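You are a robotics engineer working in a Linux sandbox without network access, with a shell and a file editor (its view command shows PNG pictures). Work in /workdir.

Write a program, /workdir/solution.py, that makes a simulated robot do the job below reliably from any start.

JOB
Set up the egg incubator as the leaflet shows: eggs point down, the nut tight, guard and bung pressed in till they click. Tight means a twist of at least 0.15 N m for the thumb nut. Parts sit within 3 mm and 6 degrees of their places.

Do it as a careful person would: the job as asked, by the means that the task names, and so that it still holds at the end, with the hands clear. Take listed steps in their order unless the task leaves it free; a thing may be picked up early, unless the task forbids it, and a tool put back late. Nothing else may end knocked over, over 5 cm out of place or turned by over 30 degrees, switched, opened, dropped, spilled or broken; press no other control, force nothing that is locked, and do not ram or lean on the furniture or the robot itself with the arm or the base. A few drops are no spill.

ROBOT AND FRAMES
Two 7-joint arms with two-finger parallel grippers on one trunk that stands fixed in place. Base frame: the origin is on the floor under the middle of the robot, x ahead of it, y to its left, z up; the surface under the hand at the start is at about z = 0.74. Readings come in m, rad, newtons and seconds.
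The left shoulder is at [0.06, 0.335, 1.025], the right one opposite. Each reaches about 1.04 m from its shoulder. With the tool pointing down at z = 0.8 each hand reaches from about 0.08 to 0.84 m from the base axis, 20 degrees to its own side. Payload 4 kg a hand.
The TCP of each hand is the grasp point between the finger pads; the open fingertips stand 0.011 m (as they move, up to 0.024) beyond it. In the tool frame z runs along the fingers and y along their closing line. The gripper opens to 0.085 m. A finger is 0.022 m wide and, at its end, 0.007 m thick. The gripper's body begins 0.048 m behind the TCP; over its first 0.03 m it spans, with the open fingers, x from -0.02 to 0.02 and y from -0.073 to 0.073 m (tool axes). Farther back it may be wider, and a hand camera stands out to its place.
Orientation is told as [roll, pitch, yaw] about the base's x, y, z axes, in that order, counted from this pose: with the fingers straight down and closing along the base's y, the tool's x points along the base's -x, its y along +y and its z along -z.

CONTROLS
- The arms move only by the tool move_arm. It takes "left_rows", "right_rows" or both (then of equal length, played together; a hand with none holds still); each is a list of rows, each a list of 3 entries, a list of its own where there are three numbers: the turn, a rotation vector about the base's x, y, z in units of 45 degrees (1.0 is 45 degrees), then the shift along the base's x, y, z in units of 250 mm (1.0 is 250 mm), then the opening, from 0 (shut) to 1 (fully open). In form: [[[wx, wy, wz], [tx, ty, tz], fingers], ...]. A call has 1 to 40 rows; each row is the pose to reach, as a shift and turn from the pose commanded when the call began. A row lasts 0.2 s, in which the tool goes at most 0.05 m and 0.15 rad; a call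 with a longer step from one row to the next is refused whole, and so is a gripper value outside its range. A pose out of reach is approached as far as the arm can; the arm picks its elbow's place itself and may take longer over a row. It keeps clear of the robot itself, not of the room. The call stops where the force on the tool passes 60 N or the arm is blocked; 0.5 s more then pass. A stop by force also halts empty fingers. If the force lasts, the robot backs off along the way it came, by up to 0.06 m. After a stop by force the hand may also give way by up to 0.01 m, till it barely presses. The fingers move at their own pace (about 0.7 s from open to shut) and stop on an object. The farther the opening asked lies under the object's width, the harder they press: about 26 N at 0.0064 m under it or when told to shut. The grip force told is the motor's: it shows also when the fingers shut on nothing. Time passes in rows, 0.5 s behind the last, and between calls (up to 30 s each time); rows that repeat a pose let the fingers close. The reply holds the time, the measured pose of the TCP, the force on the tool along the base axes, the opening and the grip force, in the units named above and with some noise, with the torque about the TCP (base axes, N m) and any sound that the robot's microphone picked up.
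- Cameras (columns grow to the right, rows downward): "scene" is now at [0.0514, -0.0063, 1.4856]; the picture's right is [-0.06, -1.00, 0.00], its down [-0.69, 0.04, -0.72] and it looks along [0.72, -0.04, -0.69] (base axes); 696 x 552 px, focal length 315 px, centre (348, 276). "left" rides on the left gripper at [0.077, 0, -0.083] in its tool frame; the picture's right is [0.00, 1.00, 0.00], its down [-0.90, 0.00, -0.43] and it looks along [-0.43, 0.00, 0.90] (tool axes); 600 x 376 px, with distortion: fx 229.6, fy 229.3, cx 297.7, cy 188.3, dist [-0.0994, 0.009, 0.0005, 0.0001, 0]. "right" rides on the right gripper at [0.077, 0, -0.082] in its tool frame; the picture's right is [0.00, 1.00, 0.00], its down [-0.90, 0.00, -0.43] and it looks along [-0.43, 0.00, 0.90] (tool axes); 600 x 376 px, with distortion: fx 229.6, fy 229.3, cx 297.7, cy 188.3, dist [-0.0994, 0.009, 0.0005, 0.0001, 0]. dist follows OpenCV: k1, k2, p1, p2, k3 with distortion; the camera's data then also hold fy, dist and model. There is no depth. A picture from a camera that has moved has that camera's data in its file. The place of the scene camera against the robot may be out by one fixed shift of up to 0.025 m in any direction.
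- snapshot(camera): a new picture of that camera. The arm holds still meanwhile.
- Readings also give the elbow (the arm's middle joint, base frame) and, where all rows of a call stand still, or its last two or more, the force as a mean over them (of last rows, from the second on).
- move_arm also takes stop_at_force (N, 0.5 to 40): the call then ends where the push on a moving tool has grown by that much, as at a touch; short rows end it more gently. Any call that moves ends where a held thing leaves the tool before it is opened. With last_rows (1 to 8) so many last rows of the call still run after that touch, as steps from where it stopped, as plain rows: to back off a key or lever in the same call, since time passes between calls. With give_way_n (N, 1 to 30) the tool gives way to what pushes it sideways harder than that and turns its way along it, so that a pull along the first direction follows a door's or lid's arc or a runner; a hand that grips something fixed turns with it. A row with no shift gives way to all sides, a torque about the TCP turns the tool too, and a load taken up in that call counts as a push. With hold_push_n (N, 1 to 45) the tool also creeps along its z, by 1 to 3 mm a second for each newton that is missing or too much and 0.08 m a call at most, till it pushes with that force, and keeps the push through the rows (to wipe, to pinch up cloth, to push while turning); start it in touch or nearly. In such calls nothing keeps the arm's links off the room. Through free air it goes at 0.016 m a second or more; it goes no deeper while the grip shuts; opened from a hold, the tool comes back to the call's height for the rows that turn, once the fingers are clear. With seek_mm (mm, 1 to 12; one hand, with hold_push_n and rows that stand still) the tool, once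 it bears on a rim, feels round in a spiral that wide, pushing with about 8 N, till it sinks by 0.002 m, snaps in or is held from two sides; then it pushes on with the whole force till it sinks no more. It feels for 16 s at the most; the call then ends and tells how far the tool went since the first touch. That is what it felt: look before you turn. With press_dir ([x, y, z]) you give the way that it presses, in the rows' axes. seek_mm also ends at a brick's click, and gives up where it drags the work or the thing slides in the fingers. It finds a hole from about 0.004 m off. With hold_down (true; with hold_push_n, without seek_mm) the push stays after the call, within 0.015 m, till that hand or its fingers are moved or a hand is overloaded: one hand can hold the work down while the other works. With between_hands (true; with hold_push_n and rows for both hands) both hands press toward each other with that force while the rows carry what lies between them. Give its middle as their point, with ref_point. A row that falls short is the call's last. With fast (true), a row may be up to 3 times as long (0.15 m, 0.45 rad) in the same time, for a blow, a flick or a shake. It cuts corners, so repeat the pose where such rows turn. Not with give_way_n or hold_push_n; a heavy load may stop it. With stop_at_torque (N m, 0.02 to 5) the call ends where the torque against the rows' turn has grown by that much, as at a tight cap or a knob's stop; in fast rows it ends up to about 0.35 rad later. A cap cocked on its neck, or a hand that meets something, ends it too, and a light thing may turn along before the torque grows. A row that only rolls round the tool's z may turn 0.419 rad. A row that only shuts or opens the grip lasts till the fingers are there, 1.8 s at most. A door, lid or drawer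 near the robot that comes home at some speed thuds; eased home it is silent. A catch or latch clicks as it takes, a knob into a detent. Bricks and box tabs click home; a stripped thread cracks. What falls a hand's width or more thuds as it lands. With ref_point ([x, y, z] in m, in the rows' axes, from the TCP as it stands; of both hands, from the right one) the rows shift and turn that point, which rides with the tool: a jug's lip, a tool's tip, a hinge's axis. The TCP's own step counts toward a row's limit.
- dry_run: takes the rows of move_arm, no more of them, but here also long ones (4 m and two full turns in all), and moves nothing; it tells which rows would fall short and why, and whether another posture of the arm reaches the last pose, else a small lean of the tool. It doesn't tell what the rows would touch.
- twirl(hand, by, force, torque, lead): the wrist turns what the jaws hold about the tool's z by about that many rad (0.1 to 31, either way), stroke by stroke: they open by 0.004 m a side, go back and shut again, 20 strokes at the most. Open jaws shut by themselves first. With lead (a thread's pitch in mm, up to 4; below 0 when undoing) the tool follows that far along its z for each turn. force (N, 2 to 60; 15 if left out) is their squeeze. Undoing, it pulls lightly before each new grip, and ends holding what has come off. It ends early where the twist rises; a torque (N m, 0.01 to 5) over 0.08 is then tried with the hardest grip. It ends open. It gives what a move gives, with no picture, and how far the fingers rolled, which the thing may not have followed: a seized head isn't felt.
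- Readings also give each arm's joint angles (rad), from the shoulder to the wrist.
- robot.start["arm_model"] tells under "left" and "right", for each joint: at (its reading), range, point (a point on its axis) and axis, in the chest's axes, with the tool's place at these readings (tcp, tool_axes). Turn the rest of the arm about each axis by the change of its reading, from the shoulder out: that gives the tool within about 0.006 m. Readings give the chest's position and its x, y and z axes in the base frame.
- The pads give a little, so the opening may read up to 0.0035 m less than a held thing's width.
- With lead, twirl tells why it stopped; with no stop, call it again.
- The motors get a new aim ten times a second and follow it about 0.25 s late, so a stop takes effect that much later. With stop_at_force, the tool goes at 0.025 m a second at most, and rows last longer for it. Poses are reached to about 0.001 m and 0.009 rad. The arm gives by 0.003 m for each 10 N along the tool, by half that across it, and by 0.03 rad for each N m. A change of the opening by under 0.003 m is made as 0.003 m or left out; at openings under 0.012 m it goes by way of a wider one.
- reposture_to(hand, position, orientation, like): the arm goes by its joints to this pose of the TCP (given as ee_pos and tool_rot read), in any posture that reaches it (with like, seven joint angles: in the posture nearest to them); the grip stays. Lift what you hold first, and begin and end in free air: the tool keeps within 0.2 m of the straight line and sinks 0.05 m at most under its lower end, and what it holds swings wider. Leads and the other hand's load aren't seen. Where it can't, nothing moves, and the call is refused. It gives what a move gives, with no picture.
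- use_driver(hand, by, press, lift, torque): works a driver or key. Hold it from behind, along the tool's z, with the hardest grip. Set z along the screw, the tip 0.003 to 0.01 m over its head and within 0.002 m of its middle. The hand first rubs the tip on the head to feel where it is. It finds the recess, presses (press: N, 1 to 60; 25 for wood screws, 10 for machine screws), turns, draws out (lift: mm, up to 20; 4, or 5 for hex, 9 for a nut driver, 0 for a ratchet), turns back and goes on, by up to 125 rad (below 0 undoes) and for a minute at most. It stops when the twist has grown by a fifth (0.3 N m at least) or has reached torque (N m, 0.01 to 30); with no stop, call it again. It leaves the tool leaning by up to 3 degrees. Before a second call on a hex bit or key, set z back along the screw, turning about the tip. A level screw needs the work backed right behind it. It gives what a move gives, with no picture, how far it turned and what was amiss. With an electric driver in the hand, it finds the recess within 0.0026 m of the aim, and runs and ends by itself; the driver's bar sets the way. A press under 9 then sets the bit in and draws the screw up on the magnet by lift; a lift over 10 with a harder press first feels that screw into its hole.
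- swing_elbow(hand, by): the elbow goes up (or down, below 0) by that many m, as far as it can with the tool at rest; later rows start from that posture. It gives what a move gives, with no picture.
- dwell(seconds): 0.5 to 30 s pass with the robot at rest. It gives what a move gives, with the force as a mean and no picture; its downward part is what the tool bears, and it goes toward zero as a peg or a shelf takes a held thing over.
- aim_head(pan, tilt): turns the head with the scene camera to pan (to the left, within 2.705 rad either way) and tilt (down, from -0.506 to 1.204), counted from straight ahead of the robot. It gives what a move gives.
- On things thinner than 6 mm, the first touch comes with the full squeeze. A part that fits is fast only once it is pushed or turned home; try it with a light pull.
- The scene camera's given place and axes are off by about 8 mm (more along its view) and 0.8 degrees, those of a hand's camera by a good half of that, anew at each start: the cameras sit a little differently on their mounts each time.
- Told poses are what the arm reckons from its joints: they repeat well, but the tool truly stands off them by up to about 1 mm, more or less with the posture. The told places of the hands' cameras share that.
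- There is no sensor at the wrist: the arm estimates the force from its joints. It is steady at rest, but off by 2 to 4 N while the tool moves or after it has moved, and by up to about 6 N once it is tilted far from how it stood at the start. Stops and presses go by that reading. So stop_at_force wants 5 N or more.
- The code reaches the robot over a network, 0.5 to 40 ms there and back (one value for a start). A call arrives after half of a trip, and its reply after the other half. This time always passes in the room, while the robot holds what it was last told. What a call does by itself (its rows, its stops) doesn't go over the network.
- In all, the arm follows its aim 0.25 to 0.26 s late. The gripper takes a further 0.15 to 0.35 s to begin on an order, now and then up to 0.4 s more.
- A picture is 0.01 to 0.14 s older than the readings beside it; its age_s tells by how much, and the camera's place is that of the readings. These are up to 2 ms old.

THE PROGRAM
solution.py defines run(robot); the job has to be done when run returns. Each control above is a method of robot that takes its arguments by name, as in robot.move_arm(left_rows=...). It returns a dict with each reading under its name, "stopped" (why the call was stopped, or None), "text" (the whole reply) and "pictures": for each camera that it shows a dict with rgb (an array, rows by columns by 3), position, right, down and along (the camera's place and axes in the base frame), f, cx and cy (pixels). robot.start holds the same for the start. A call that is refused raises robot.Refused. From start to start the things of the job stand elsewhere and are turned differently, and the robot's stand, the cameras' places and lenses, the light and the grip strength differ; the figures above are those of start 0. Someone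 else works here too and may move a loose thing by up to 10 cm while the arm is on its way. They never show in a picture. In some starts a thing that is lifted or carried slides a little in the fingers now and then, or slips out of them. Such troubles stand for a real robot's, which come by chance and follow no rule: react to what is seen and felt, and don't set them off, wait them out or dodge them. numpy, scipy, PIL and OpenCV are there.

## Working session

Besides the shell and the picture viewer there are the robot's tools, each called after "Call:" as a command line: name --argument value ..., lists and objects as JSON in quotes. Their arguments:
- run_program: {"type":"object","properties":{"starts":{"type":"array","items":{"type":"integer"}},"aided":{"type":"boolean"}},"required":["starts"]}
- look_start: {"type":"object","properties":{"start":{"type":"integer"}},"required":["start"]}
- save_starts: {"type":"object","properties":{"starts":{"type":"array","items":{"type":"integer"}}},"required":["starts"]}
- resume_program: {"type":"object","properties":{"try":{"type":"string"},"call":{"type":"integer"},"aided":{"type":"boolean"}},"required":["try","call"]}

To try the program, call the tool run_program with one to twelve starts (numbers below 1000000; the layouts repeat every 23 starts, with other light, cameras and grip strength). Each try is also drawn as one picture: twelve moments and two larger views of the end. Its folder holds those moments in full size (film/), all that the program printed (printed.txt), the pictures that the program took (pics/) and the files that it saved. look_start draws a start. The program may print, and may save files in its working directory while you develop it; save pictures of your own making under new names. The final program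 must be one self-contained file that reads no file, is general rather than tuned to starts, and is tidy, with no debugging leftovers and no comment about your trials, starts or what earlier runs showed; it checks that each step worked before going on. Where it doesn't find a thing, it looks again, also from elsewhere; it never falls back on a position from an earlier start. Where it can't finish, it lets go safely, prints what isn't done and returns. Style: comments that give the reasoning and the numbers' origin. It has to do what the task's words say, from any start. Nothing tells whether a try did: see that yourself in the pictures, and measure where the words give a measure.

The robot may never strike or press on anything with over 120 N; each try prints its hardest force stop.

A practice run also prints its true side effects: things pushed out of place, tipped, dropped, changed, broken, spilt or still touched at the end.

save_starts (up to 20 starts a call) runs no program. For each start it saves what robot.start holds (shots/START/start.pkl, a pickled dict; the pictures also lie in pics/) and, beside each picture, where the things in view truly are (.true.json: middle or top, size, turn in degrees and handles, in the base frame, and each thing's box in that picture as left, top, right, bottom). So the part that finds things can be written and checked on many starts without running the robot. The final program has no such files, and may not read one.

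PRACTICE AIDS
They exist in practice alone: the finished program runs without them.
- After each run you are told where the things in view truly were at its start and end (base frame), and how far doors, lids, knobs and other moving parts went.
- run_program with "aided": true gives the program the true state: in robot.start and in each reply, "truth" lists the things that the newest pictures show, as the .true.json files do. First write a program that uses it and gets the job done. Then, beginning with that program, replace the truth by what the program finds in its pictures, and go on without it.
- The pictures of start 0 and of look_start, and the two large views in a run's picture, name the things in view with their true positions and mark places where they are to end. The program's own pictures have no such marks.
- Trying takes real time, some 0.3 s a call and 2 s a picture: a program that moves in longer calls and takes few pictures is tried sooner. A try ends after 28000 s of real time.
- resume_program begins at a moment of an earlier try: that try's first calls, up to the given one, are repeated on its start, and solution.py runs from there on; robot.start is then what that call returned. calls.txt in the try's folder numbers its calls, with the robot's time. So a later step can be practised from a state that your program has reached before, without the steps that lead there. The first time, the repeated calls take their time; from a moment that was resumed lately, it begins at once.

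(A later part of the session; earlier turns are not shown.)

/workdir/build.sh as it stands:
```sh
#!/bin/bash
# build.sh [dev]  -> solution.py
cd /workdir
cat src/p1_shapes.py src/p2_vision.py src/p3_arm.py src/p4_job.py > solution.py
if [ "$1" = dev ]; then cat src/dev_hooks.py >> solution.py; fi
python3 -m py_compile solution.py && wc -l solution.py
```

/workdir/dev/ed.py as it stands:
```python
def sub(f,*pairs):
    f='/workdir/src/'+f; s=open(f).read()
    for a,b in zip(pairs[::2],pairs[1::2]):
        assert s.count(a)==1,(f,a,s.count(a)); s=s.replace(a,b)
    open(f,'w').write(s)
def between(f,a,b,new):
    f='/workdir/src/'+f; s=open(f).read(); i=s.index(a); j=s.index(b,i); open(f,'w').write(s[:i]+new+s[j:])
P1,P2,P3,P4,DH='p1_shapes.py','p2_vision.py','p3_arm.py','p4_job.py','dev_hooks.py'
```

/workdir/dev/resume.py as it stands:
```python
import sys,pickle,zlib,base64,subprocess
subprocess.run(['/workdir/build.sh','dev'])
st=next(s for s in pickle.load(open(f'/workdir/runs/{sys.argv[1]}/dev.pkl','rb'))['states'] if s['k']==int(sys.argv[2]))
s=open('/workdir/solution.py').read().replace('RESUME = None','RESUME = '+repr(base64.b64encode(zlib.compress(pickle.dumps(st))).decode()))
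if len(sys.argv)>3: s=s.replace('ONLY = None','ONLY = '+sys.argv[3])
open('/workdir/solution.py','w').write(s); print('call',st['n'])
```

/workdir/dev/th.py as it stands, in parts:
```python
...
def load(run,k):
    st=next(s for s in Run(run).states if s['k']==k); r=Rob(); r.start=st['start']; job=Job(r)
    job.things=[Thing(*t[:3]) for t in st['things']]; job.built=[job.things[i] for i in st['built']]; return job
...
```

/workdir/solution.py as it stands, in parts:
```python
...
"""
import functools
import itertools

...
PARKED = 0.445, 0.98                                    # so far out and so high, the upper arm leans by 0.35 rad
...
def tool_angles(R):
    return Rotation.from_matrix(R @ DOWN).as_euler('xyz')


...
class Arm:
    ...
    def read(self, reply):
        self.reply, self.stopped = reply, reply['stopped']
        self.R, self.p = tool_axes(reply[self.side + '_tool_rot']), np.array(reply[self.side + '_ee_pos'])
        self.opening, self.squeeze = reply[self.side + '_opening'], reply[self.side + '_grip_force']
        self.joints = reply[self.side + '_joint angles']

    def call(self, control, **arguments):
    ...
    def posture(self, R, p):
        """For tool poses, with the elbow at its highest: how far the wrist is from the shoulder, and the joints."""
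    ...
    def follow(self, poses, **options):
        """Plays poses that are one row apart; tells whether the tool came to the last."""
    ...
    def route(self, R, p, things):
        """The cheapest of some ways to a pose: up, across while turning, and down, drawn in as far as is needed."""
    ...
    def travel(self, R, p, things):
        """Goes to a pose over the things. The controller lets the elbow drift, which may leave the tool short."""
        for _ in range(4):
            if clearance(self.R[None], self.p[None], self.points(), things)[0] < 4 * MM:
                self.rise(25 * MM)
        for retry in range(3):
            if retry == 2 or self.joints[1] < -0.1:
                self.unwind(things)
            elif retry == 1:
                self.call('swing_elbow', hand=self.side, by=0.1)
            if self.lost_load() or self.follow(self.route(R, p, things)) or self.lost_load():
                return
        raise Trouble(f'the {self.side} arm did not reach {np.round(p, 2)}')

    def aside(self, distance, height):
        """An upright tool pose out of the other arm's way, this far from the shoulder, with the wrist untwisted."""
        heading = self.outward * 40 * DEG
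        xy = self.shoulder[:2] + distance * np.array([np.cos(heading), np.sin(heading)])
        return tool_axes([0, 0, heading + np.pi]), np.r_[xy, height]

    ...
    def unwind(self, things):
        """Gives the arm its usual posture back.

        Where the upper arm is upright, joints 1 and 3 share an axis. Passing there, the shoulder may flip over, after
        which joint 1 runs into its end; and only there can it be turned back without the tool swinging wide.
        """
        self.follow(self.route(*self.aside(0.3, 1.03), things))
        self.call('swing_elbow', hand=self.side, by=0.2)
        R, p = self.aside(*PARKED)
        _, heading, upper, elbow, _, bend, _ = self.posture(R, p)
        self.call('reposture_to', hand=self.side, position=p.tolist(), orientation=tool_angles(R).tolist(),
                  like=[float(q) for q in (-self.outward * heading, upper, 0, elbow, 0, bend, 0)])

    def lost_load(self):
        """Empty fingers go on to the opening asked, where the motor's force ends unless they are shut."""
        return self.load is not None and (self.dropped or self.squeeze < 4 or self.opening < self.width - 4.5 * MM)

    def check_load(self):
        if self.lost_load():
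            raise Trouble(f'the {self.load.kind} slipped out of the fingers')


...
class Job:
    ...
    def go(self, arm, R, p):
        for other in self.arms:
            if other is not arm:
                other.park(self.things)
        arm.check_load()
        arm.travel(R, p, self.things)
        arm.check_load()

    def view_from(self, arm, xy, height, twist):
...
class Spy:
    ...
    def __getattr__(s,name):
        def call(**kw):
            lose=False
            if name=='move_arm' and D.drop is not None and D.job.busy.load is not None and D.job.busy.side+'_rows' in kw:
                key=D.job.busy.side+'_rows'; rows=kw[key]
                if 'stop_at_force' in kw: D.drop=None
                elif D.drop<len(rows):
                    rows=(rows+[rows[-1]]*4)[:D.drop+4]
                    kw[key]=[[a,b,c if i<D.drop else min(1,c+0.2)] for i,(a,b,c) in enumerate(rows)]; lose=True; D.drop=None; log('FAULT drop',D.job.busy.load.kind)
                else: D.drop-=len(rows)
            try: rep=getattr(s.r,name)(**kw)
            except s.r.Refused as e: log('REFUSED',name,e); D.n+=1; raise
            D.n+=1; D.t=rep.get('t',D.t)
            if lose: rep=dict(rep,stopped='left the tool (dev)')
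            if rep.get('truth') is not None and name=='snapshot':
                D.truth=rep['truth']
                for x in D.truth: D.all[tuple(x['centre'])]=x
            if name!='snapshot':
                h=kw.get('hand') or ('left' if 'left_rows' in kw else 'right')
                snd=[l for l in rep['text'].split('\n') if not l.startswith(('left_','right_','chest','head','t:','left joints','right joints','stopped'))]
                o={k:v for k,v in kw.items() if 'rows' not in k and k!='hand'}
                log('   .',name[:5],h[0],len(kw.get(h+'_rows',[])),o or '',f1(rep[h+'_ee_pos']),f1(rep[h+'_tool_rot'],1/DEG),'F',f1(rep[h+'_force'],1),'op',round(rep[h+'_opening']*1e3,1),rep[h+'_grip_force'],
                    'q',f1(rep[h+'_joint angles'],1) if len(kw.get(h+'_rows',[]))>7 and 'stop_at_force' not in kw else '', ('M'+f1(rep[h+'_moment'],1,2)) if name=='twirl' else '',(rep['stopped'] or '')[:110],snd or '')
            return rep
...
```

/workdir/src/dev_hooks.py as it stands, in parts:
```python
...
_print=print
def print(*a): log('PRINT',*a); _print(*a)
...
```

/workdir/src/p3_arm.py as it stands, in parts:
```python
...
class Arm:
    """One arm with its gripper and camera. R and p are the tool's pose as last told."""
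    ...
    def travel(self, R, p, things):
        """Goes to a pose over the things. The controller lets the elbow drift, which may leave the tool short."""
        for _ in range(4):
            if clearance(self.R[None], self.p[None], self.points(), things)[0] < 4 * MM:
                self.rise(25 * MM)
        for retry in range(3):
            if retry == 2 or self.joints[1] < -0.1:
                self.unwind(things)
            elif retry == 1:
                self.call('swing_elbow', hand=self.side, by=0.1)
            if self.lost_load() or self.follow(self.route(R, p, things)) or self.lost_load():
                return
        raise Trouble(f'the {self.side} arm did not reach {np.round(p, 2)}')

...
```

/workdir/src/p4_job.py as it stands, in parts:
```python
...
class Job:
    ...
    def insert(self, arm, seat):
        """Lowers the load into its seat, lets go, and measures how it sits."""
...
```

```bash
cd /workdir && python3 - <<'EOF'
exec(open('dev/ed.py').read())
sub(P3,
"""            if self.lost_load() or self.follow(self.route(R, p, things)) or self.lost_load():
                return
""",
"""            arrived = self.follow(self.route(R, p, things))
            self.check_load()
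            if arrived:
                return
""",
"""        self.follow(self.route(*self.aside(0.3, 1.03), things))
        self.call('swing_elbow', hand=self.side, by=0.2)
        R, p = self.aside(*PARKED)
        _, heading, upper, elbow, _, bend, _ = self.posture(R, p)
        self.call('reposture_to', hand=self.side, position=p.tolist(), orientation=tool_angles(R).tolist(),
                  like=[float(q) for q in (-self.outward * heading, upper, 0, elbow, 0, bend, 0)])
""",
"""        self.follow(self.route(*self.aside(0.3, 1.03), things))
        self.check_load()
        self.call('swing_elbow', hand=self.side, by=0.2)
        R, p = self.aside(*PARKED)
        _, heading, upper, elbow, _, bend, _ = self.posture(R, p)
        with contextlib.suppress(Trouble):      # if this is refused, the present posture may still do
            self.call('reposture_to', hand=self.side, position=p.tolist(), orientation=tool_angles(R).tolist(),
                      like=[float(q) for q in (-self.outward * heading, upper, 0, elbow, 0, bend, 0)])
""")
sub(P1,"import functools\n","import contextlib\nimport functools\n")
sub(P4,"""        arm.travel(R, p, self.things)
        arm.check_load()
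""","""        arm.travel(R, p, self.things)
""")
sub(DH,"if len(kw.get(h+'_rows',[]))>7 and 'stop_at_force' not in kw else ''","if (len(kw.get(h+'_rows',[]))>7 or name in('swing_elbow','reposture_to')) and 'stop_at_force' not in kw else ''")
EOF
python3 dev/resume.py 020_start105 11 && sed -i 's/self.joints\[1\] < -0.1/self.joints[1] < -5/' solution.py
```

```text
2027 solution.py
call 264
```

Call:
resume_program --try "020_start105" --call 264 --aided false

```text
start 105: the program ran to its end; ended at 785 s after 94 calls; force stops 0; side effects: none; picture: runs/021_start105/film.png
truly, at the start (base frame, m): incubator base middle [0.508, -0.16, 0.772], turned 98.0 degrees; water pot middle [0.502, 0.038, 0.758], turned -26.0 degrees; egg plate middle [0.527, -0.432, 0.757], turned -83.0 degrees; hatching egg middle [0.734, -0.574, 0.768], turned -14.0 degrees; hatching egg middle [0.569, -0.58, 0.768], turned 109.0 degrees; hatching egg middle [0.803, -0.535, 0.768], turned 151.0 degrees; hatching egg middle [0.68, -0.289, 0.768], turned -95.0 degrees; hatching egg middle [0.81, -0.46, 0.768], turned 7.0 degrees; hatching egg middle [0.688, -0.228, 0.768], turned 179.0 degrees; incubator cover middle [0.579, 0.271, 0.784], turned 4.0 degrees; thermometer middle [0.769, -0.184, 0.755], turned 101.0 degrees; pot guard middle [0.711, 0.094, 0.752], turned 53.0 degrees; thumb nut middle [0.657, -0.013, 0.751], turned -167.0 degrees; filler bung middle [0.586, 0.057, 0.75], turned -135.0 degrees; egg stand middle [0.71, -0.425, 0.755], turned -90.0 degrees; thermometer block middle [0.64, -0.575, 0.755], turned -90.0 degrees
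truly, at the end (base frame, m): incubator base middle [0.508, -0.16, 0.772], turned 98.0 degrees; water pot middle [0.523, -0.259, 0.78], turned 162.0 degrees; egg plate middle [0.504, -0.131, 0.799], turned 98.0 degrees; hatching egg middle [0.463, -0.074, 0.798], turned 143.0 degrees; hatching egg middle [0.535, -0.126, 0.798], turned 117.0 degrees; hatching egg middle [0.481, -0.197, 0.798], turned -127.0 degrees; hatching egg middle [0.544, -0.187, 0.798], turned -86.0 degrees; hatching egg middle [0.526, -0.065, 0.798], turned 63.0 degrees; hatching egg middle [0.472, -0.135, 0.798], turned -73.0 degrees; incubator cover middle [0.508, -0.16, 0.826], turned 98.0 degrees; thermometer middle [0.494, -0.066, 0.839], turned -21.0 degrees; pot guard middle [0.523, -0.259, 0.804], turned -44.0 degrees; thumb nut middle [0.499, -0.1, 0.799], turned -134.0 degrees; filler bung middle [0.522, -0.259, 0.854], turned 98.0 degrees; thermometer block middle [0.64, -0.575, 0.755], turned -90.0 degrees; cage block middle [0.52, 0.875, 0.755], turned -90.0 degrees
done sim 780 cpu 11 real 469
```

```bash
cd /workdir && grep -E "move_ [lr] [0-9][0-9]|swing|repos|STEP|REFUSED|PLAN|reach" runs/021_start105/log.txt | cut -c1-230 | head -50
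```

```text
 264    0.0 STEP 11 the cover cpu 0 real 335
 264    0.0 PLAN cover (579.0,270.0,740.0) left cost 1.8 w 12 room 12 Seat (507.2,-160.0,781.7) t0 0.0s
 265  608.6    . move_ r 17  (403.1,-621.7,979.6) (0.0,0.1,139.7) F (1.2,0.3,0.3) op 84.8 0.2 q (-0.4,0.4,0.4,1.6,-0.2,1.2,0.2)   
 266  613.4    . move_ l 19  (580.8,269.7,906.1) (-0.2,-7.5,-176.3) F (1.5,-3.0,0.6) op 23.6 0.1 q (2.8,-0.8,2.4,1.3,0.5,1.3,-0.5)   
 270  618.0    . move_ l 11 {'stop_at_force': 10} (580.7,270.0,835.9) (-0.1,-7.5,-176.2) F (0.7,-1.1,0.9) op 23.6 0.0 q    
 274  625.0    . move_ l 19  (540.5,35.7,975.5) (0.1,-7.8,-124.5) F (0.5,-2.0,-2.8) op 14.0 25.9 q (3.1,-1.1,1.6,1.2,1.0,1.7,-2.1)   ['left hand out of reach, approached as far as the arm can: row 11 (row 11: joint 1 at its end (1
 275  625.9    . swing l 0 {'by': 0.1} (540.3,35.7,975.8) (0.0,-7.8,-124.5) F (1.0,-2.4,-2.3) op 14.0 25.1 q (3.1,-1.1,1.6,1.2,1.0,1.6,-2.1)   ['left hand out of reach, approached as far as the arm can: row 1']
 276  626.9    . move_ l 7  (540.2,34.6,975.6) (0.1,-7.8,-124.1) F (0.4,-2.6,-1.2) op 14.0 25.8 q    ['left hand out of reach, approached as far as the arm can: row 1 (row 1: joint 1 at its end (1 is at the shoulder); short by 0.0
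 277  630.8    . move_ l 15  (292.9,527.3,1030.4) (0.0,0.3,-139.9) F (1.8,-0.7,-3.3) op 14.0 25.4 q (1.5,-1.0,1.0,1.9,0.8,1.8,-1.2)   
 278  633.8    . swing l 0 {'by': 0.2} (292.7,527.5,1030.4) (0.0,0.2,-139.9) F (2.4,-1.5,-2.2) op 14.0 25.8 q (0.9,-0.2,1.5,1.9,0.2,1.2,-0.2)   
 278  633.8 REFUSED reposture_to it found no way there; nothing moved
 280  638.5    . move_ l 19  (507.3,-158.7,947.4) (0.1,-7.4,-81.7) F (1.7,-2.0,-2.4) op 14.0 25.3 q (1.1,0.9,0.8,0.9,-0.7,1.5,-2.2)   
 282  641.5    . move_ l 11 {'stop_at_force': 12} (507.8,-157.6,900.2) (-0.2,-7.2,-81.4) F (1.0,-1.5,-2.2) op 14.0 25.5 q    
 291  650.1 STEP 12 the bung cpu 3 real 371
 291  650.1 PLAN bung (586.1,56.9,740.0) right cost 1.0 w 27 room 12 Seat (522.2,-259.5,843.9) t0 0.8s
 292  655.9    . move_ l 20  (403.5,620.4,979.7) (-0.1,0.1,-140.1) F (1.8,-2.0,1.1) op 18.7 0.0 q (-0.2,0.5,0.8,1.6,-0.4,1.2,0.3)   
 293  661.0    . move_ r 21  (585.9,57.3,842.6) (0.2,0.1,-149.8) F (0.2,0.9,1.3) op 38.9 0.0 q (0.6,1.0,-0.0,0.9,0.0,1.2,-0.1)   
 297  665.6    . move_ r 11 {'stop_at_force': 10} (586.0,57.4,772.3) (-0.5,0.0,-149.8) F (0.3,0.9,1.1) op 38.9 0.1 q    
 301  674.6    . move_ r 22  (521.1,-259.7,946.3) (-0.4,0.3,83.4) F (0.6,-0.5,1.1) op 25.9 30.1 q (0.5,0.5,0.5,1.6,-0.3,1.1,-1.6)   
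 303  677.6    . move_ r 11 {'stop_at_force': 12} (521.7,-258.4,899.8) (-0.6,-0.2,83.5) F (1.0,-0.4,2.2) op 25.9 29.9 q    
 313  690.0    . move_ r 19  (520.8,-257.7,965.1) (-0.2,0.0,-149.8) F (0.6,0.4,1.3) op 12.1 0.1 q (0.1,0.4,-0.0,1.6,0.0,1.1,0.4)   
 318  698.9    . move_ r 28 {'stop_at_force': 28} (521.4,-258.8,887.4) (0.6,0.0,-149.9) F (-0.7,0.3,4.2) op 0.0 24.5 q   stopped in row 24 (right hand): the force on the tool changed by as much as was asked; the commanded pose now
 319  700.6 STEP 13 the thermometer cpu 6 real 415
 319  700.6 PLAN thermometer (746.9,-186.7,754.5) right cost 11.5 w 30 room 12 Thing (620.0,80.3,754.5) t90 1.6s
 320  704.8    . move_ r 10  (781.5,-181.4,843.6) (-0.1,14.9,-171.9) F (-0.3,-0.2,0.8) op 41.9 0.2 q (0.2,1.0,0.1,0.9,-0.1,1.0,-0.0)   
 324  709.4    . move_ r 11 {'stop_at_force': 10} (780.7,-180.8,772.6) (0.0,14.7,-170.1) F (-1.0,-0.1,3.1) op 41.9 0.0 q    
 328  716.9    . move_ r 16  (619.5,115.2,842.5) (-0.3,15.0,-89.8) F (0.3,-1.4,1.5) op 29.5 29.2 q (0.5,1.1,-0.3,0.8,0.1,1.2,0.9)   
 330  721.1    . move_ r 18 {'stop_at_force': 7} (620.3,116.4,777.2) (0.2,13.0,-89.3) F (1.1,0.0,2.4) op 29.5 29.5 q    
 333  726.3 PLAN thermometer (620.0,80.3,754.5) left cost 7.1 w 30 room 12 Seat (494.1,-65.7,817.2) t0 0.3s
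 334  732.4    . move_ r 24  (402.3,-621.0,979.6) (-0.1,0.0,140.0) F (0.3,0.3,1.9) op 37.3 0.1 q (-0.4,0.4,0.4,1.6,-0.2,1.2,0.2)   
 335  738.5    . move_ l 27  (620.0,135.0,839.6) (-0.2,45.0,89.7) F (0.3,-5.3,0.2) op 41.6 0.1 q (-0.1,0.9,-0.2,1.4,-0.8,1.0,2.1)   
 339  743.0    . move_ l 10 {'stop_at_force': 10} (623.6,135.2,769.5) (0.0,44.8,92.0) F (2.0,-3.8,3.0) op 41.6 0.0 q    
 343  753.6    . move_ l 33  (458.0,2.7,937.1) (-0.6,-39.4,-135.3) F (2.7,-2.8,-0.4) op 28.8 26.5 q (0.6,0.8,0.6,1.3,-0.9,1.7,-0.7)   
 351  766.9    . move_ l 30 {'stop_at_force': 5} (503.2,-53.9,877.3) (-0.5,-45.4,-126.5) F (1.5,-3.1,1.5) op 28.8 26.5 q    
 354  775.2    . move_ l 23  (493.8,-66.3,909.6) (0.0,0.2,117.0) F (1.2,-0.1,2.6) op 85.1 0.0 q (1.0,0.8,0.6,1.2,-0.4,1.3,0.6)   
 356  780.3    . move_ l 22  (493.3,-66.4,909.8) (0.0,-0.1,-123.0) F (1.2,-1.3,1.7) op 85.1 0.1 q (1.2,0.9,1.0,1.2,-0.7,1.4,-1.3)   
 358  784.9    . move_ l 18  (404.0,620.7,980.0) (0.0,-0.3,-139.9) F (-0.4,-1.5,1.8) op 85.1 0.0 q (-0.1,0.5,1.0,1.6,-0.5,1.3,0.5)   
```

```bash
cd /workdir && grep -H -B1 -E "\. repos" runs/01[3-9]*/log.txt runs/020*/log.txt | cut -c1-170; grep -n -i "repos" runs/021_start105/calls.txt | head -3
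```

```text
runs/013_start1/log.txt- 148  258.8    . move_ l 6  (450.6,181.5,1039.6) (-0.2,-0.3,13.8) F (2.2,2.2,0.2) op 84.8 0.0 q    
runs/013_start1/log.txt: 149  265.2    . repos l 0 {'position': [0.4502829091493301, 0.18186951888278854, 1.04], 'orientation': [0.0, 0.0, 0.21998784467336296], 'like': [
--
runs/013_start17/log.txt- 234  552.3    . move_ r 9  (472.9,-409.0,1040.2) (-0.7,0.4,75.7) F (2.0,-1.3,-1.3) op 54.7 0.1 q (-2.5,-0.9,-1.3,1.5,-0.9,1.8,-0.7)   
runs/013_start17/log.txt: 235  559.0    . repos r 0 {'position': [0.4727039957045107, -0.4089829160634719, 1.04], 'orientation': [0.0, 0.0, 1.3089969389957472], 'like': [
--
runs/013_start18/log.txt- 297  603.4    . move_ l 4  (378.6,60.1,1040.0) (0.3,7.9,118.5) F (-0.2,-0.6,-2.9) op 13.9 29.5 q    
runs/013_start18/log.txt: 298  610.5    . repos l 0 {'position': [0.378983434058757, 0.06027903157700931, 1.04], 'orientation': [0.0020000000000000018, 0.1359999999999999
--
runs/014_start17/log.txt- 221  630.6    . move_ r 9  (473.6,-406.7,1039.5) (-0.1,-0.3,76.2) F (1.1,-0.6,-1.0) op 54.7 0.0 q (-2.5,-0.9,-1.3,1.5,-0.9,1.8,-0.7)   
runs/014_start17/log.txt: 222  637.6    . repos r 0 {'position': [0.47317630687412837, -0.40627748123951324, 1.04], 'orientation': [0.0, 0.0, 1.3089969389957472], 'like':
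--
runs/014_start5/log.txt- 365  860.0    . move_ r 8  (454.7,-189.5,1040.2) (-0.5,7.6,-172.3) F (-0.2,0.9,-1.4) op 42.9 17.5 q (2.6,-0.9,1.3,1.7,1.0,1.7,-1.1)   
runs/014_start5/log.txt: 366  867.9    . repos r 0 {'position': [0.45428914726996855, -0.1888373496701716, 1.04], 'orientation': [0.0, 0.131, -2.094727348049269], 'like':
--
runs/016_start19/log.txt- 356  771.6    . move_ r 5  (419.1,-123.0,1040.3) (-0.9,-30.7,172.5) F (1.1,1.0,-0.8) op 85.1 0.1 q    
runs/016_start19/log.txt: 357  780.6    . repos r 0 {'position': [0.4195693192938702, -0.12264110627709021, 1.04], 'orientation': [0.0, 0.0, -1.0226357727497197], 'like':
--
runs/016_start20/log.txt- 207  501.2    . move_ r 9  (459.9,-456.1,1040.2) (0.3,8.0,150.5) F (2.4,-0.5,-1.3) op 41.6 18.8 q (-2.6,-0.9,-1.2,1.7,-1.0,1.7,0.8)   
runs/016_start20/log.txt: 208  508.7    . repos r 0 {'position': [0.4597291540740888, -0.45590035036046356, 1.04], 'orientation': [-0.0020000000000000018, 0.1359999999999
--
runs/017_start24/log.txt- 336  725.3    . move_ l 6  (415.1,112.9,1039.9) (-0.3,0.3,112.2) F (-0.7,-0.2,0.7) op 85.3 0.0 q    
runs/017_start24/log.txt: 337  731.8    . repos l 0 {'position': [0.41558404615676675, 0.11284114184532062, 1.04], 'orientation': [0.0, 0.0, 0.9101997960236661], 'like': 
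--
runs/017_start24/log.txt- 380  840.7    . move_ r 6  (417.0,-112.0,1039.7) (-0.2,0.3,-133.2) F (0.1,0.6,1.8) op 85.3 0.1 q    
runs/017_start24/log.txt: 381  847.2    . repos r 0 {'position': [0.41731137954435193, -0.11210451297964746, 1.04], 'orientation': [0.0, 0.0, -2.229132151265021], 'like':
--
runs/017_start24/log.txt- 502 1156.7    . move_ l 6  (414.9,112.4,1039.8) (-0.1,0.3,111.5) F (-1.7,0.0,1.6) op 85.3 0.1 q    
runs/017_start24/log.txt: 503 1163.2    . repos l 0 {'position': [0.4149753084497318, 0.11186858393905447, 1.04], 'orientation': [0.0, 0.0, 0.9100727727613727], 'like': [
--
runs/017_start24/log.txt- 535 1246.9    . move_ r 7  (421.7,-119.2,1041.0) (0.0,0.3,-130.6) F (-0.3,2.3,0.1) op 85.3 0.0 q    
runs/017_start24/log.txt: 536 1253.4    . repos r 0 {'position': [0.4218213032982323, -0.11945978163754242, 1.04], 'orientation': [0.0, 0.0, -2.2292361288930493], 'like':
--
runs/017_start24/log.txt- 560 1302.3    . move_ l 6  (415.4,112.4,1040.3) (-0.4,0.2,88.4) F (-0.8,0.4,0.5) op 85.3 0.1 q    
runs/017_start24/log.txt: 561 1309.9    . repos l 0 {'position': [0.415385816927551, 0.11252378912356062, 1.04], 'orientation': [0.0, 0.0, -0.04967227797843776], 'like': 
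--
runs/017_start24/log.txt- 651 1526.9    . move_ r 6  (417.5,-112.6,1041.1) (0.0,0.1,-134.5) F (0.5,1.1,0.8) op 85.3 0.1 q    
runs/017_start24/log.txt: 652 1533.4    . repos r 0 {'position': [0.4176594392942808, -0.11266026038333668, 1.04], 'orientation': [0.0, 0.0, -2.22941651438843], 'like': [
--
runs/017_start38/log.txt-1051 2311.9    . move_ r 8  (458.6,-208.7,1039.9) (0.5,0.2,-64.4) F (0.1,0.2,-2.7) op 85.3 0.0 q (2.6,-0.9,1.3,1.6,0.9,1.7,0.9)   
runs/017_start38/log.txt:1052 2318.4    . repos r 0 {'position': [0.45910686485086644, -0.2082999844481907, 1.04], 'orientation': [0.0, 0.0, -0.803425325559631], 'like': 
--
runs/018_start18/log.txt- 104  207.0    . move_ l 5  (381.5,63.3,1040.0) (-0.1,7.0,101.8) F (-1.3,0.6,0.1) op 85.2 0.1 q    
runs/018_start18/log.txt: 105  213.6    . repos l 0 {'position': [0.3820113551680893, 0.06381808974330994, 1.04], 'orientation': [0.0, 0.0, 0.5117932480191492], 'like': [
--
runs/020_start100/log.txt-  67  132.1    . move_ r 9  (451.9,-177.6,1039.8) (-0.3,6.0,-131.5) F (0.0,0.9,1.5) op 58.3 0.0 q (2.6,-0.9,1.3,1.7,0.9,1.7,-0.4)   
runs/020_start100/log.txt:  68  138.5    . repos r 0 {'position': [0.45167049551733807, -0.1772496356924425, 1.04], 'orientation': [0.0, 0.1308996938995748, -2.3561944901
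--
runs/020_start100/log.txt-  94  179.4    . move_ l 10  (448.7,173.6,1039.7) (0.0,14.7,133.8) F (0.2,-0.3,-1.7) op 27.6 0.1 q (2.5,-0.9,1.1,1.8,1.0,1.5,-0.5)   
runs/020_start100/log.txt:  95  185.6    . repos l 0 {'position': [0.44972457754515655, 0.17387935289820708, 1.04], 'orientation': [0.0, 0.26179938779914935, 2.3561944901
```

```bash
cd /workdir && sed -n '272,284p' runs/021_start105/calls.txt | cut -c1-200; cat > solution.py <<'EOF'
import numpy as np
def run(robot):
    s=robot.start
    print(s['left_ee_pos'],s['left_tool_rot'],s['left_joint angles'],s['left_opening'])
    def rp(p,yaw,like):
        try:
            kw=dict(like=like) if like else {}
            r=robot.reposture_to(hand='left',position=p,orientation=[0,0,yaw],**kw)
            print('OK',p,yaw,like,'->',r['t'],r['left_ee_pos'],r['left_tool_rot'],r['left_joint angles'],r['stopped']); return True
        except robot.Refused as e: print('REF',p,yaw,like,e)
    y=-140*np.pi/180
    rp([0.401,0.621,0.98],y,[-0.7,0.38,0,1.6,0,1.16,0])
    rp([0.401,0.621,1.04],y,[-0.7,0.38,0,1.6,0,1.16,0])
    rp([0.401,0.621,1.10],y,[-0.7,0.38,0,1.6,0,1.16,0])
    rp([0.29,0.528,1.03],y,[-0.7,0.01,0,1.9,0,1.23,0])
    rp([0.48,0.335,1.04],np.pi,[0,0.3,0,1.6,0,1.2,0])
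    rp([0.401,0.621,0.98],y,[-0.7,0.38,0,1.6,0,1.16,0])
    rp([0.401,0.621,0.98],y,None)
EOF
```

```text
272 619.5 s move_arm
273 621.2 s move_arm
274 625.0 s move_arm
275 625.9 s swing_elbow
276 626.9 s move_arm
277 630.8 s move_arm
278 633.8 s swing_elbow
279 638.5 s move_arm
280 638.5 s snapshot
281 641.5 s move_arm
282 641.5 s snapshot
283 642.7 s move_arm
284 643.6 s move_arm
```

Call:
resume_program --try "021_start105" --call 278 --aided false

```text
start 105: the program ran to its end; ended at 649 s after 7 calls; force stops 0; side effects: none; picture: runs/022_start105/film.png
truly, at the start (base frame, m): incubator base middle [0.508, -0.16, 0.772], turned 98.0 degrees; water pot middle [0.502, 0.038, 0.758], turned -26.0 degrees; egg plate middle [0.527, -0.432, 0.757], turned -83.0 degrees; hatching egg middle [0.734, -0.574, 0.768], turned -14.0 degrees; hatching egg middle [0.569, -0.58, 0.768], turned 109.0 degrees; hatching egg middle [0.803, -0.535, 0.768], turned 151.0 degrees; hatching egg middle [0.68, -0.289, 0.768], turned -95.0 degrees; hatching egg middle [0.81, -0.46, 0.768], turned 7.0 degrees; hatching egg middle [0.688, -0.228, 0.768], turned 179.0 degrees; incubator cover middle [0.579, 0.271, 0.784], turned 4.0 degrees; thermometer middle [0.769, -0.184, 0.755], turned 101.0 degrees; pot guard middle [0.711, 0.094, 0.752], turned 53.0 degrees; thumb nut middle [0.657, -0.013, 0.751], turned -167.0 degrees; filler bung middle [0.586, 0.057, 0.75], turned -135.0 degrees; egg stand middle [0.71, -0.425, 0.755], turned -90.0 degrees; thermometer block middle [0.64, -0.575, 0.755], turned -90.0 degrees
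truly, at the end (base frame, m): incubator base middle [0.508, -0.16, 0.772], turned 98.0 degrees; water pot middle [0.523, -0.259, 0.78], turned 162.0 degrees; egg plate middle [0.504, -0.131, 0.799], turned 98.0 degrees; hatching egg middle [0.463, -0.074, 0.798], turned 144.0 degrees; hatching egg middle [0.535, -0.126, 0.798], turned 117.0 degrees; hatching egg middle [0.481, -0.197, 0.798], turned -127.0 degrees; hatching egg middle [0.544, -0.187, 0.798], turned -86.0 degrees; hatching egg middle [0.526, -0.065, 0.798], turned 63.0 degrees; hatching egg middle [0.472, -0.135, 0.798], turned -73.0 degrees; incubator cover middle [0.585, 0.261, 0.784], turned 1.0 degrees; thermometer middle [0.769, -0.184, 0.755], turned 101.0 degrees; pot guard middle [0.523, -0.259, 0.804], turned -44.0 degrees; thumb nut middle [0.499, -0.1, 0.799], turned -134.0 degrees; filler bung middle [0.586, 0.057, 0.75], turned -135.0 degrees; thermometer block middle [0.64, -0.575, 0.755], turned -90.0 degrees; queen cage middle [0.52, 0.875, 0.772], turned -90.0 degrees
[0.3001, 0.564, 1.0027] [-0.033, 0.007, -2.594] [1.316, -0.204, 1.939, 1.922, 0.244, 1.147, -0.016] 0.0052
OK [0.401, 0.621, 0.98] -2.443460952792061 [-0.7, 0.38, 0, 1.6, 0, 1.16, 0] -> 638.5 [0.4011, 0.6211, 0.9798] [-0.004, -0.002, -2.449] [-0.689, 0.389, 0.024, 1.588, -0.005, 1.164, 0.021] None
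OK [0.401, 0.621, 1.04] -2.443460952792061 [-0.7, 0.38, 0, 1.6, 0, 1.16, 0] -> 639.8 [0.4007, 0.6212, 1.0406] [-0.004, 0.001, -2.449] [-0.684, 0.342, 0.031, 1.456, -0.007, 1.344, 0.023] None
OK [0.401, 0.621, 1.1] -2.443460952792061 [-0.7, 0.38, 0, 1.6, 0, 1.16, 0] -> 641.0 [0.4005, 0.6204, 1.1001] [-0.004, 0.0, -2.449] [-0.681, 0.323, 0.038, 1.293, -0.009, 1.525, 0.024] None
OK [0.29, 0.528, 1.03] -2.443460952792061 [-0.7, 0.01, 0, 1.9, 0, 1.23, 0] -> 643.3 [0.2899, 0.528, 1.0307] [-0.004, 0.0, -2.449] [-0.677, 0.016, 0.033, 1.897, 0.003, 1.229, 0.017] None
OK [0.48, 0.335, 1.04] 3.141592653589793 [0, 0.3, 0, 1.6, 0, 1.2, 0] -> 645.9 [0.4799, 0.3347, 1.0401] [-0.003, 0.004, -3.138] [-0.028, 0.276, -0.021, 1.552, 0.009, 1.309, 0.002] None
OK [0.401, 0.621, 0.98] -2.443460952792061 [-0.7, 0.38, 0, 1.6, 0, 1.16, 0] -> 648.5 [0.4006, 0.6215, 0.9798] [0.002, -0.002, -2.44] [-0.695, 0.389, 0.026, 1.59, -0.012, 1.164, 0.021] None
OK [0.401, 0.621, 0.98] -2.443460952792061 None -> 649.3 [0.4009, 0.6212, 0.9801] [0.002, 0.0, -2.442] [-0.693, 0.389, 0.026, 1.59, -0.012, 1.164, 0.021] None
```

```bash
cd /workdir && python3 dev/resume.py 020_start105 11 12 && sed -i 's/self.joints\[1\] < -0.1/self.joints[1] < -5/' solution.py && cat >> solution.py <<'EOF'

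def unwind(self, things):
    self.follow(self.route(*self.aside(0.3, 1.03), things))
    self.check_load()
    self.call('swing_elbow', hand=self.side, by=0.2)
    def rp(p,yaw,like):
        try:
            kw=dict(like=like) if like else {}
            self.call('reposture_to',hand='left',position=p,orientation=[0,0,yaw],**kw)
            _print('OK',p,round(yaw,2),like,'->',self.reply['t'],self.joints,self.opening,self.stopped); return True
        except Trouble as e: _print('REF',p,round(yaw,2),like,e)
    y=-140*np.pi/180
    rp([0.401,0.621,0.98],y,[-0.7,0.38,0,1.6,0,1.16,0])
    rp([0.401,0.621,1.04],y,[-0.7,0.38,0,1.6,0,1.16,0])
    rp([0.401,0.621,1.10],y,[-0.7,0.38,0,1.6,0,1.16,0])
    rp([0.29,0.528,1.03],y,[-0.7,0.01,0,1.9,0,1.23,0])
    rp([0.48,0.335,1.04],np.pi,[0,0.3,0,1.6,0,1.2,0])
    rp([0.48,0.335,1.10],np.pi,[0,0.3,0,1.6,0,1.2,0])
    rp([0.401,0.621,0.98],y,[-0.7,0.38,0,1.6,0,1.16,0])
    rp([0.401,0.621,0.98],y,None)
Arm.unwind=unwind
EOF
```

```text
2027 solution.py
call 264
```

Call:
resume_program --try "020_start105" --call 264 --aided false

```text
start 105: the program ran to its end; ended at 674 s after 35 calls; force stops 0; side effects: none; picture: runs/023_start105/film.png
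truly, at the start (base frame, m): incubator base middle [0.508, -0.16, 0.772], turned 98.0 degrees; water pot middle [0.502, 0.038, 0.758], turned -26.0 degrees; egg plate middle [0.527, -0.432, 0.757], turned -83.0 degrees; hatching egg middle [0.734, -0.574, 0.768], turned -14.0 degrees; hatching egg middle [0.569, -0.58, 0.768], turned 109.0 degrees; hatching egg middle [0.803, -0.535, 0.768], turned 151.0 degrees; hatching egg middle [0.68, -0.289, 0.768], turned -95.0 degrees; hatching egg middle [0.81, -0.46, 0.768], turned 7.0 degrees; hatching egg middle [0.688, -0.228, 0.768], turned 179.0 degrees; incubator cover middle [0.579, 0.271, 0.784], turned 4.0 degrees; thermometer middle [0.769, -0.184, 0.755], turned 101.0 degrees; pot guard middle [0.711, 0.094, 0.752], turned 53.0 degrees; thumb nut middle [0.657, -0.013, 0.751], turned -167.0 degrees; filler bung middle [0.586, 0.057, 0.75], turned -135.0 degrees; egg stand middle [0.71, -0.425, 0.755], turned -90.0 degrees; thermometer block middle [0.64, -0.575, 0.755], turned -90.0 degrees
truly, at the end (base frame, m): incubator base middle [0.508, -0.16, 0.772], turned 98.0 degrees; water pot middle [0.523, -0.259, 0.78], turned 162.0 degrees; egg plate middle [0.504, -0.131, 0.799], turned 98.0 degrees; hatching egg middle [0.463, -0.074, 0.798], turned 144.0 degrees; hatching egg middle [0.535, -0.126, 0.798], turned 117.0 degrees; hatching egg middle [0.481, -0.197, 0.798], turned -127.0 degrees; hatching egg middle [0.544, -0.187, 0.798], turned -86.0 degrees; hatching egg middle [0.526, -0.065, 0.798], turned 63.0 degrees; hatching egg middle [0.472, -0.135, 0.798], turned -73.0 degrees; incubator cover middle [0.507, -0.16, 0.826], turned 99.0 degrees; thermometer middle [0.769, -0.184, 0.755], turned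 101.0 degrees; pot guard middle [0.523, -0.259, 0.804], turned -44.0 degrees; thumb nut middle [0.499, -0.1, 0.799], turned -134.0 degrees; filler bung middle [0.586, 0.057, 0.75], turned -135.0 degrees; thermometer block middle [0.64, -0.575, 0.755], turned -90.0 degrees; cage block middle [0.52, 0.875, 0.755], turned -90.0 degrees
OK [0.401, 0.621, 0.98] -2.44 [-0.7, 0.38, 0, 1.6, 0, 1.16, 0] -> 640.1 [-0.695, 0.391, 0.023, 1.588, -0.012, 1.166, 0.021] 0.014 None
OK [0.401, 0.621, 1.04] -2.44 [-0.7, 0.38, 0, 1.6, 0, 1.16, 0] -> 641.4 [-0.691, 0.346, 0.03, 1.454, -0.012, 1.346, 0.023] 0.014 None
OK [0.401, 0.621, 1.1] -2.44 [-0.7, 0.38, 0, 1.6, 0, 1.16, 0] -> 642.6 [-0.686, 0.325, 0.037, 1.288, -0.014, 1.531, 0.023] 0.014 None
OK [0.29, 0.528, 1.03] -2.44 [-0.7, 0.01, 0, 1.9, 0, 1.23, 0] -> 644.9 [-0.686, 0.017, 0.033, 1.895, -0.003, 1.229, 0.021] 0.014 None
OK [0.48, 0.335, 1.04] 3.14 [0, 0.3, 0, 1.6, 0, 1.2, 0] -> 647.4 [-0.035, 0.281, -0.031, 1.546, 0.012, 1.314, 0.007] 0.014 None
OK [0.48, 0.335, 1.1] 3.14 [0, 0.3, 0, 1.6, 0, 1.2, 0] -> 648.6 [-0.035, 0.257, -0.03, 1.384, 0.01, 1.501, 0.009] 0.014 None
OK [0.401, 0.621, 0.98] -2.44 [-0.7, 0.38, 0, 1.6, 0, 1.16, 0] -> 651.1 [-0.684, 0.387, 0.038, 1.595, -0.017, 1.157, 0.028] 0.014 None
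OK [0.401, 0.621, 0.98] -2.44 None -> 651.8 [-0.682, 0.386, 0.038, 1.593, -0.017, 1.159, 0.028] 0.014 None
```

```bash
cd /workdir && grep -E "swing|repos|REFUSED|move_ l 1[0-9]" runs/023_start105/log.txt | cut -c1-330 | head -12; echo; grep -E "swing|repos|REFUSED" runs/021_start105/log.txt | cut -c1-250; ./build.sh dev; python3 - <<'EOF'
import sys,pickle,numpy as np
sys.path.insert(0,'/workdir')
import solution as S
class R: start=pickle.load(open('/workdir/shots/105/start.pkl','rb')) if __import__('os').path.exists('/workdir/shots/105') else pickle.load(open('/workdir/shots/13/start.pkl','rb'))
a=S.Arm(R,'left'); R_,p=a.aside(*S.PARKED); print(p,S.tool_angles(R_),a.posture(R_,p))
EOF
```

```text
 266  613.4    . move_ l 19  (580.6,269.8,905.4) (0.0,-7.6,-176.1) F (1.4,-2.5,1.4) op 23.6 0.0 q (2.8,-0.8,2.4,1.3,0.5,1.3,-0.5)   
 270  618.1    . move_ l 11 {'stop_at_force': 10} (580.3,271.2,835.5) (0.0,-7.4,-176.2) F (0.3,-0.8,0.9) op 23.6 0.0 q    
 274  625.2    . move_ l 19  (541.2,35.4,975.8) (0.1,-7.5,-123.7) F (0.7,-2.7,-2.0) op 14.0 25.4 q (3.1,-1.1,1.6,1.2,1.0,1.7,-2.1)   ['left hand out of reach, approached as far as the arm can: row 11 (row 11: joint 1 at its end (1 is at the shoulder); short by 0.029 m and 0.105 rad)']
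 275  626.2    . swing l 0 {'by': 0.1} (541.2,35.4,976.0) (0.2,-7.5,-123.7) F (1.0,-2.9,-2.4) op 14.0 25.7 q (3.1,-1.1,1.7,1.2,0.9,1.6,-2.1)   ['left hand out of reach, approached as far as the arm can: row 1']
 277  631.1    . move_ l 15  (292.7,527.0,1030.0) (-0.1,0.0,-139.7) F (1.9,-2.2,-3.1) op 14.0 25.2 q (1.5,-1.0,1.0,1.9,0.8,1.9,-1.2)   
 278  634.3    . swing l 0 {'by': 0.2} (292.6,527.2,1030.0) (-0.1,-0.1,-139.7) F (1.9,-2.1,-3.0) op 14.0 25.2 q (0.9,-0.1,1.5,1.9,0.1,1.2,-0.1)   
 279  640.1    . repos l 0 {'position': [0.401, 0.621, 0.98], 'orientation': [0, 0, -2.443460952792061], 'like': [-0.7, 0.38, 0, 1.6, 0, 1.16, 0]} (401.1,621.3,980.0) (0.1,-0.1,-139.9) F (0.7,-1.8,-2.2) op 14.0 25.7 q (-0.7,0.4,0.0,1.6,-0.0,1.2,0.0)   
 280  641.4    . repos l 0 {'position': [0.401, 0.621, 1.04], 'orientation': [0, 0, -2.443460952792061], 'like': [-0.7, 0.38, 0, 1.6, 0, 1.16, 0]} (400.6,621.0,1039.7) (0.1,-0.2,-139.9) F (-0.2,-0.8,-3.1) op 14.0 25.1 q (-0.7,0.3,0.0,1.5,-0.0,1.3,0.0)   
 281  642.6    . repos l 0 {'position': [0.401, 0.621, 1.1], 'orientation': [0, 0, -2.443460952792061], 'like': [-0.7, 0.38, 0, 1.6, 0, 1.16, 0]} (401.0,621.2,1100.4) (0.2,-0.1,-139.9) F (2.2,-2.3,-3.3) op 14.0 24.7 q (-0.7,0.3,0.0,1.3,-0.0,1.5,0.0)   
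 282  644.9    . repos l 0 {'position': [0.29, 0.528, 1.03], 'orientation': [0, 0, -2.443460952792061], 'like': [-0.7, 0.01, 0, 1.9, 0, 1.23, 0]} (289.9,528.2,1030.5) (0.2,-0.1,-139.9) F (-0.2,-0.7,-2.0) op 14.0 25.2 q (-0.7,0.0,0.0,1.9,-0.0,1.2,0.0)   
 283  647.4    . repos l 0 {'position': [0.48, 0.335, 1.04], 'orientation': [0, 0, 3.141592653589793], 'like': [0, 0.3, 0, 1.6, 0, 1.2, 0]} (480.2,334.7,1039.9) (-0.2,0.0,179.7) F (1.2,-0.4,-1.5) op 14.0 25.1 q (-0.0,0.3,-0.0,1.5,0.0,1.3,0.0)   
 284  648.6    . repos l 0 {'position': [0.48, 0.335, 1.1], 'orientation': [0, 0, 3.141592653589793], 'like': [0, 0.3, 0, 1.6, 0, 1.2, 0]} (480.2,334.8,1100.1) (-0.1,0.0,179.8) F (-0.6,-1.0,-1.9) op 14.0 25.3 q (-0.0,0.3,-0.0,1.4,0.0,1.5,0.0)   

 275  625.9    . swing l 0 {'by': 0.1} (540.3,35.7,975.8) (0.0,-7.8,-124.5) F (1.0,-2.4,-2.3) op 14.0 25.1 q (3.1,-1.1,1.6,1.2,1.0,1.6,-2.1)   ['left hand out of reach, approached as far as the arm can: row 1']
 278  633.8    . swing l 0 {'by': 0.2} (292.7,527.5,1030.4) (0.0,0.2,-139.9) F (2.4,-1.5,-2.2) op 14.0 25.8 q (0.9,-0.2,1.5,1.9,0.2,1.2,-0.2)   
 278  633.8 REFUSED reposture_to it found no way there; nothing moved
2027 solution.py
[0.40125686 0.62132845 0.98      ] [ 0.          0.         -2.44346095] (np.float64(0.5178262643010684), np.float64(0.6981317007977318), np.float64(0.38211442975736243), np.float64(1.5999598409706572), np.float64(2.4211266481362106e-17), np.float64(1.1595183828617734), np.float64(6.056131880706616e-17))
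```

```bash
cd /workdir && ./build.sh dev && grep -n "^FAULT\|^RESUME\|^ONLY\|joints\[1\]" solution.py && cat > dev/check.py <<'EOF'
"""Measures the end state of runs from the truth lines pasted on stdin or found in the run folder."""
import re,sys,glob,numpy as np
EOF
ls runs/020_start100/ | head -20
```

```text
2027 solution.py
1073:            if retry == 2 or self.joints[1] < -0.1:
1893:RESUME = None
1894:ONLY = None
1895:FAULT = None
calls.txt
dev.pkl
film
film.png
log.txt
pics
printed.txt
solution.py
```

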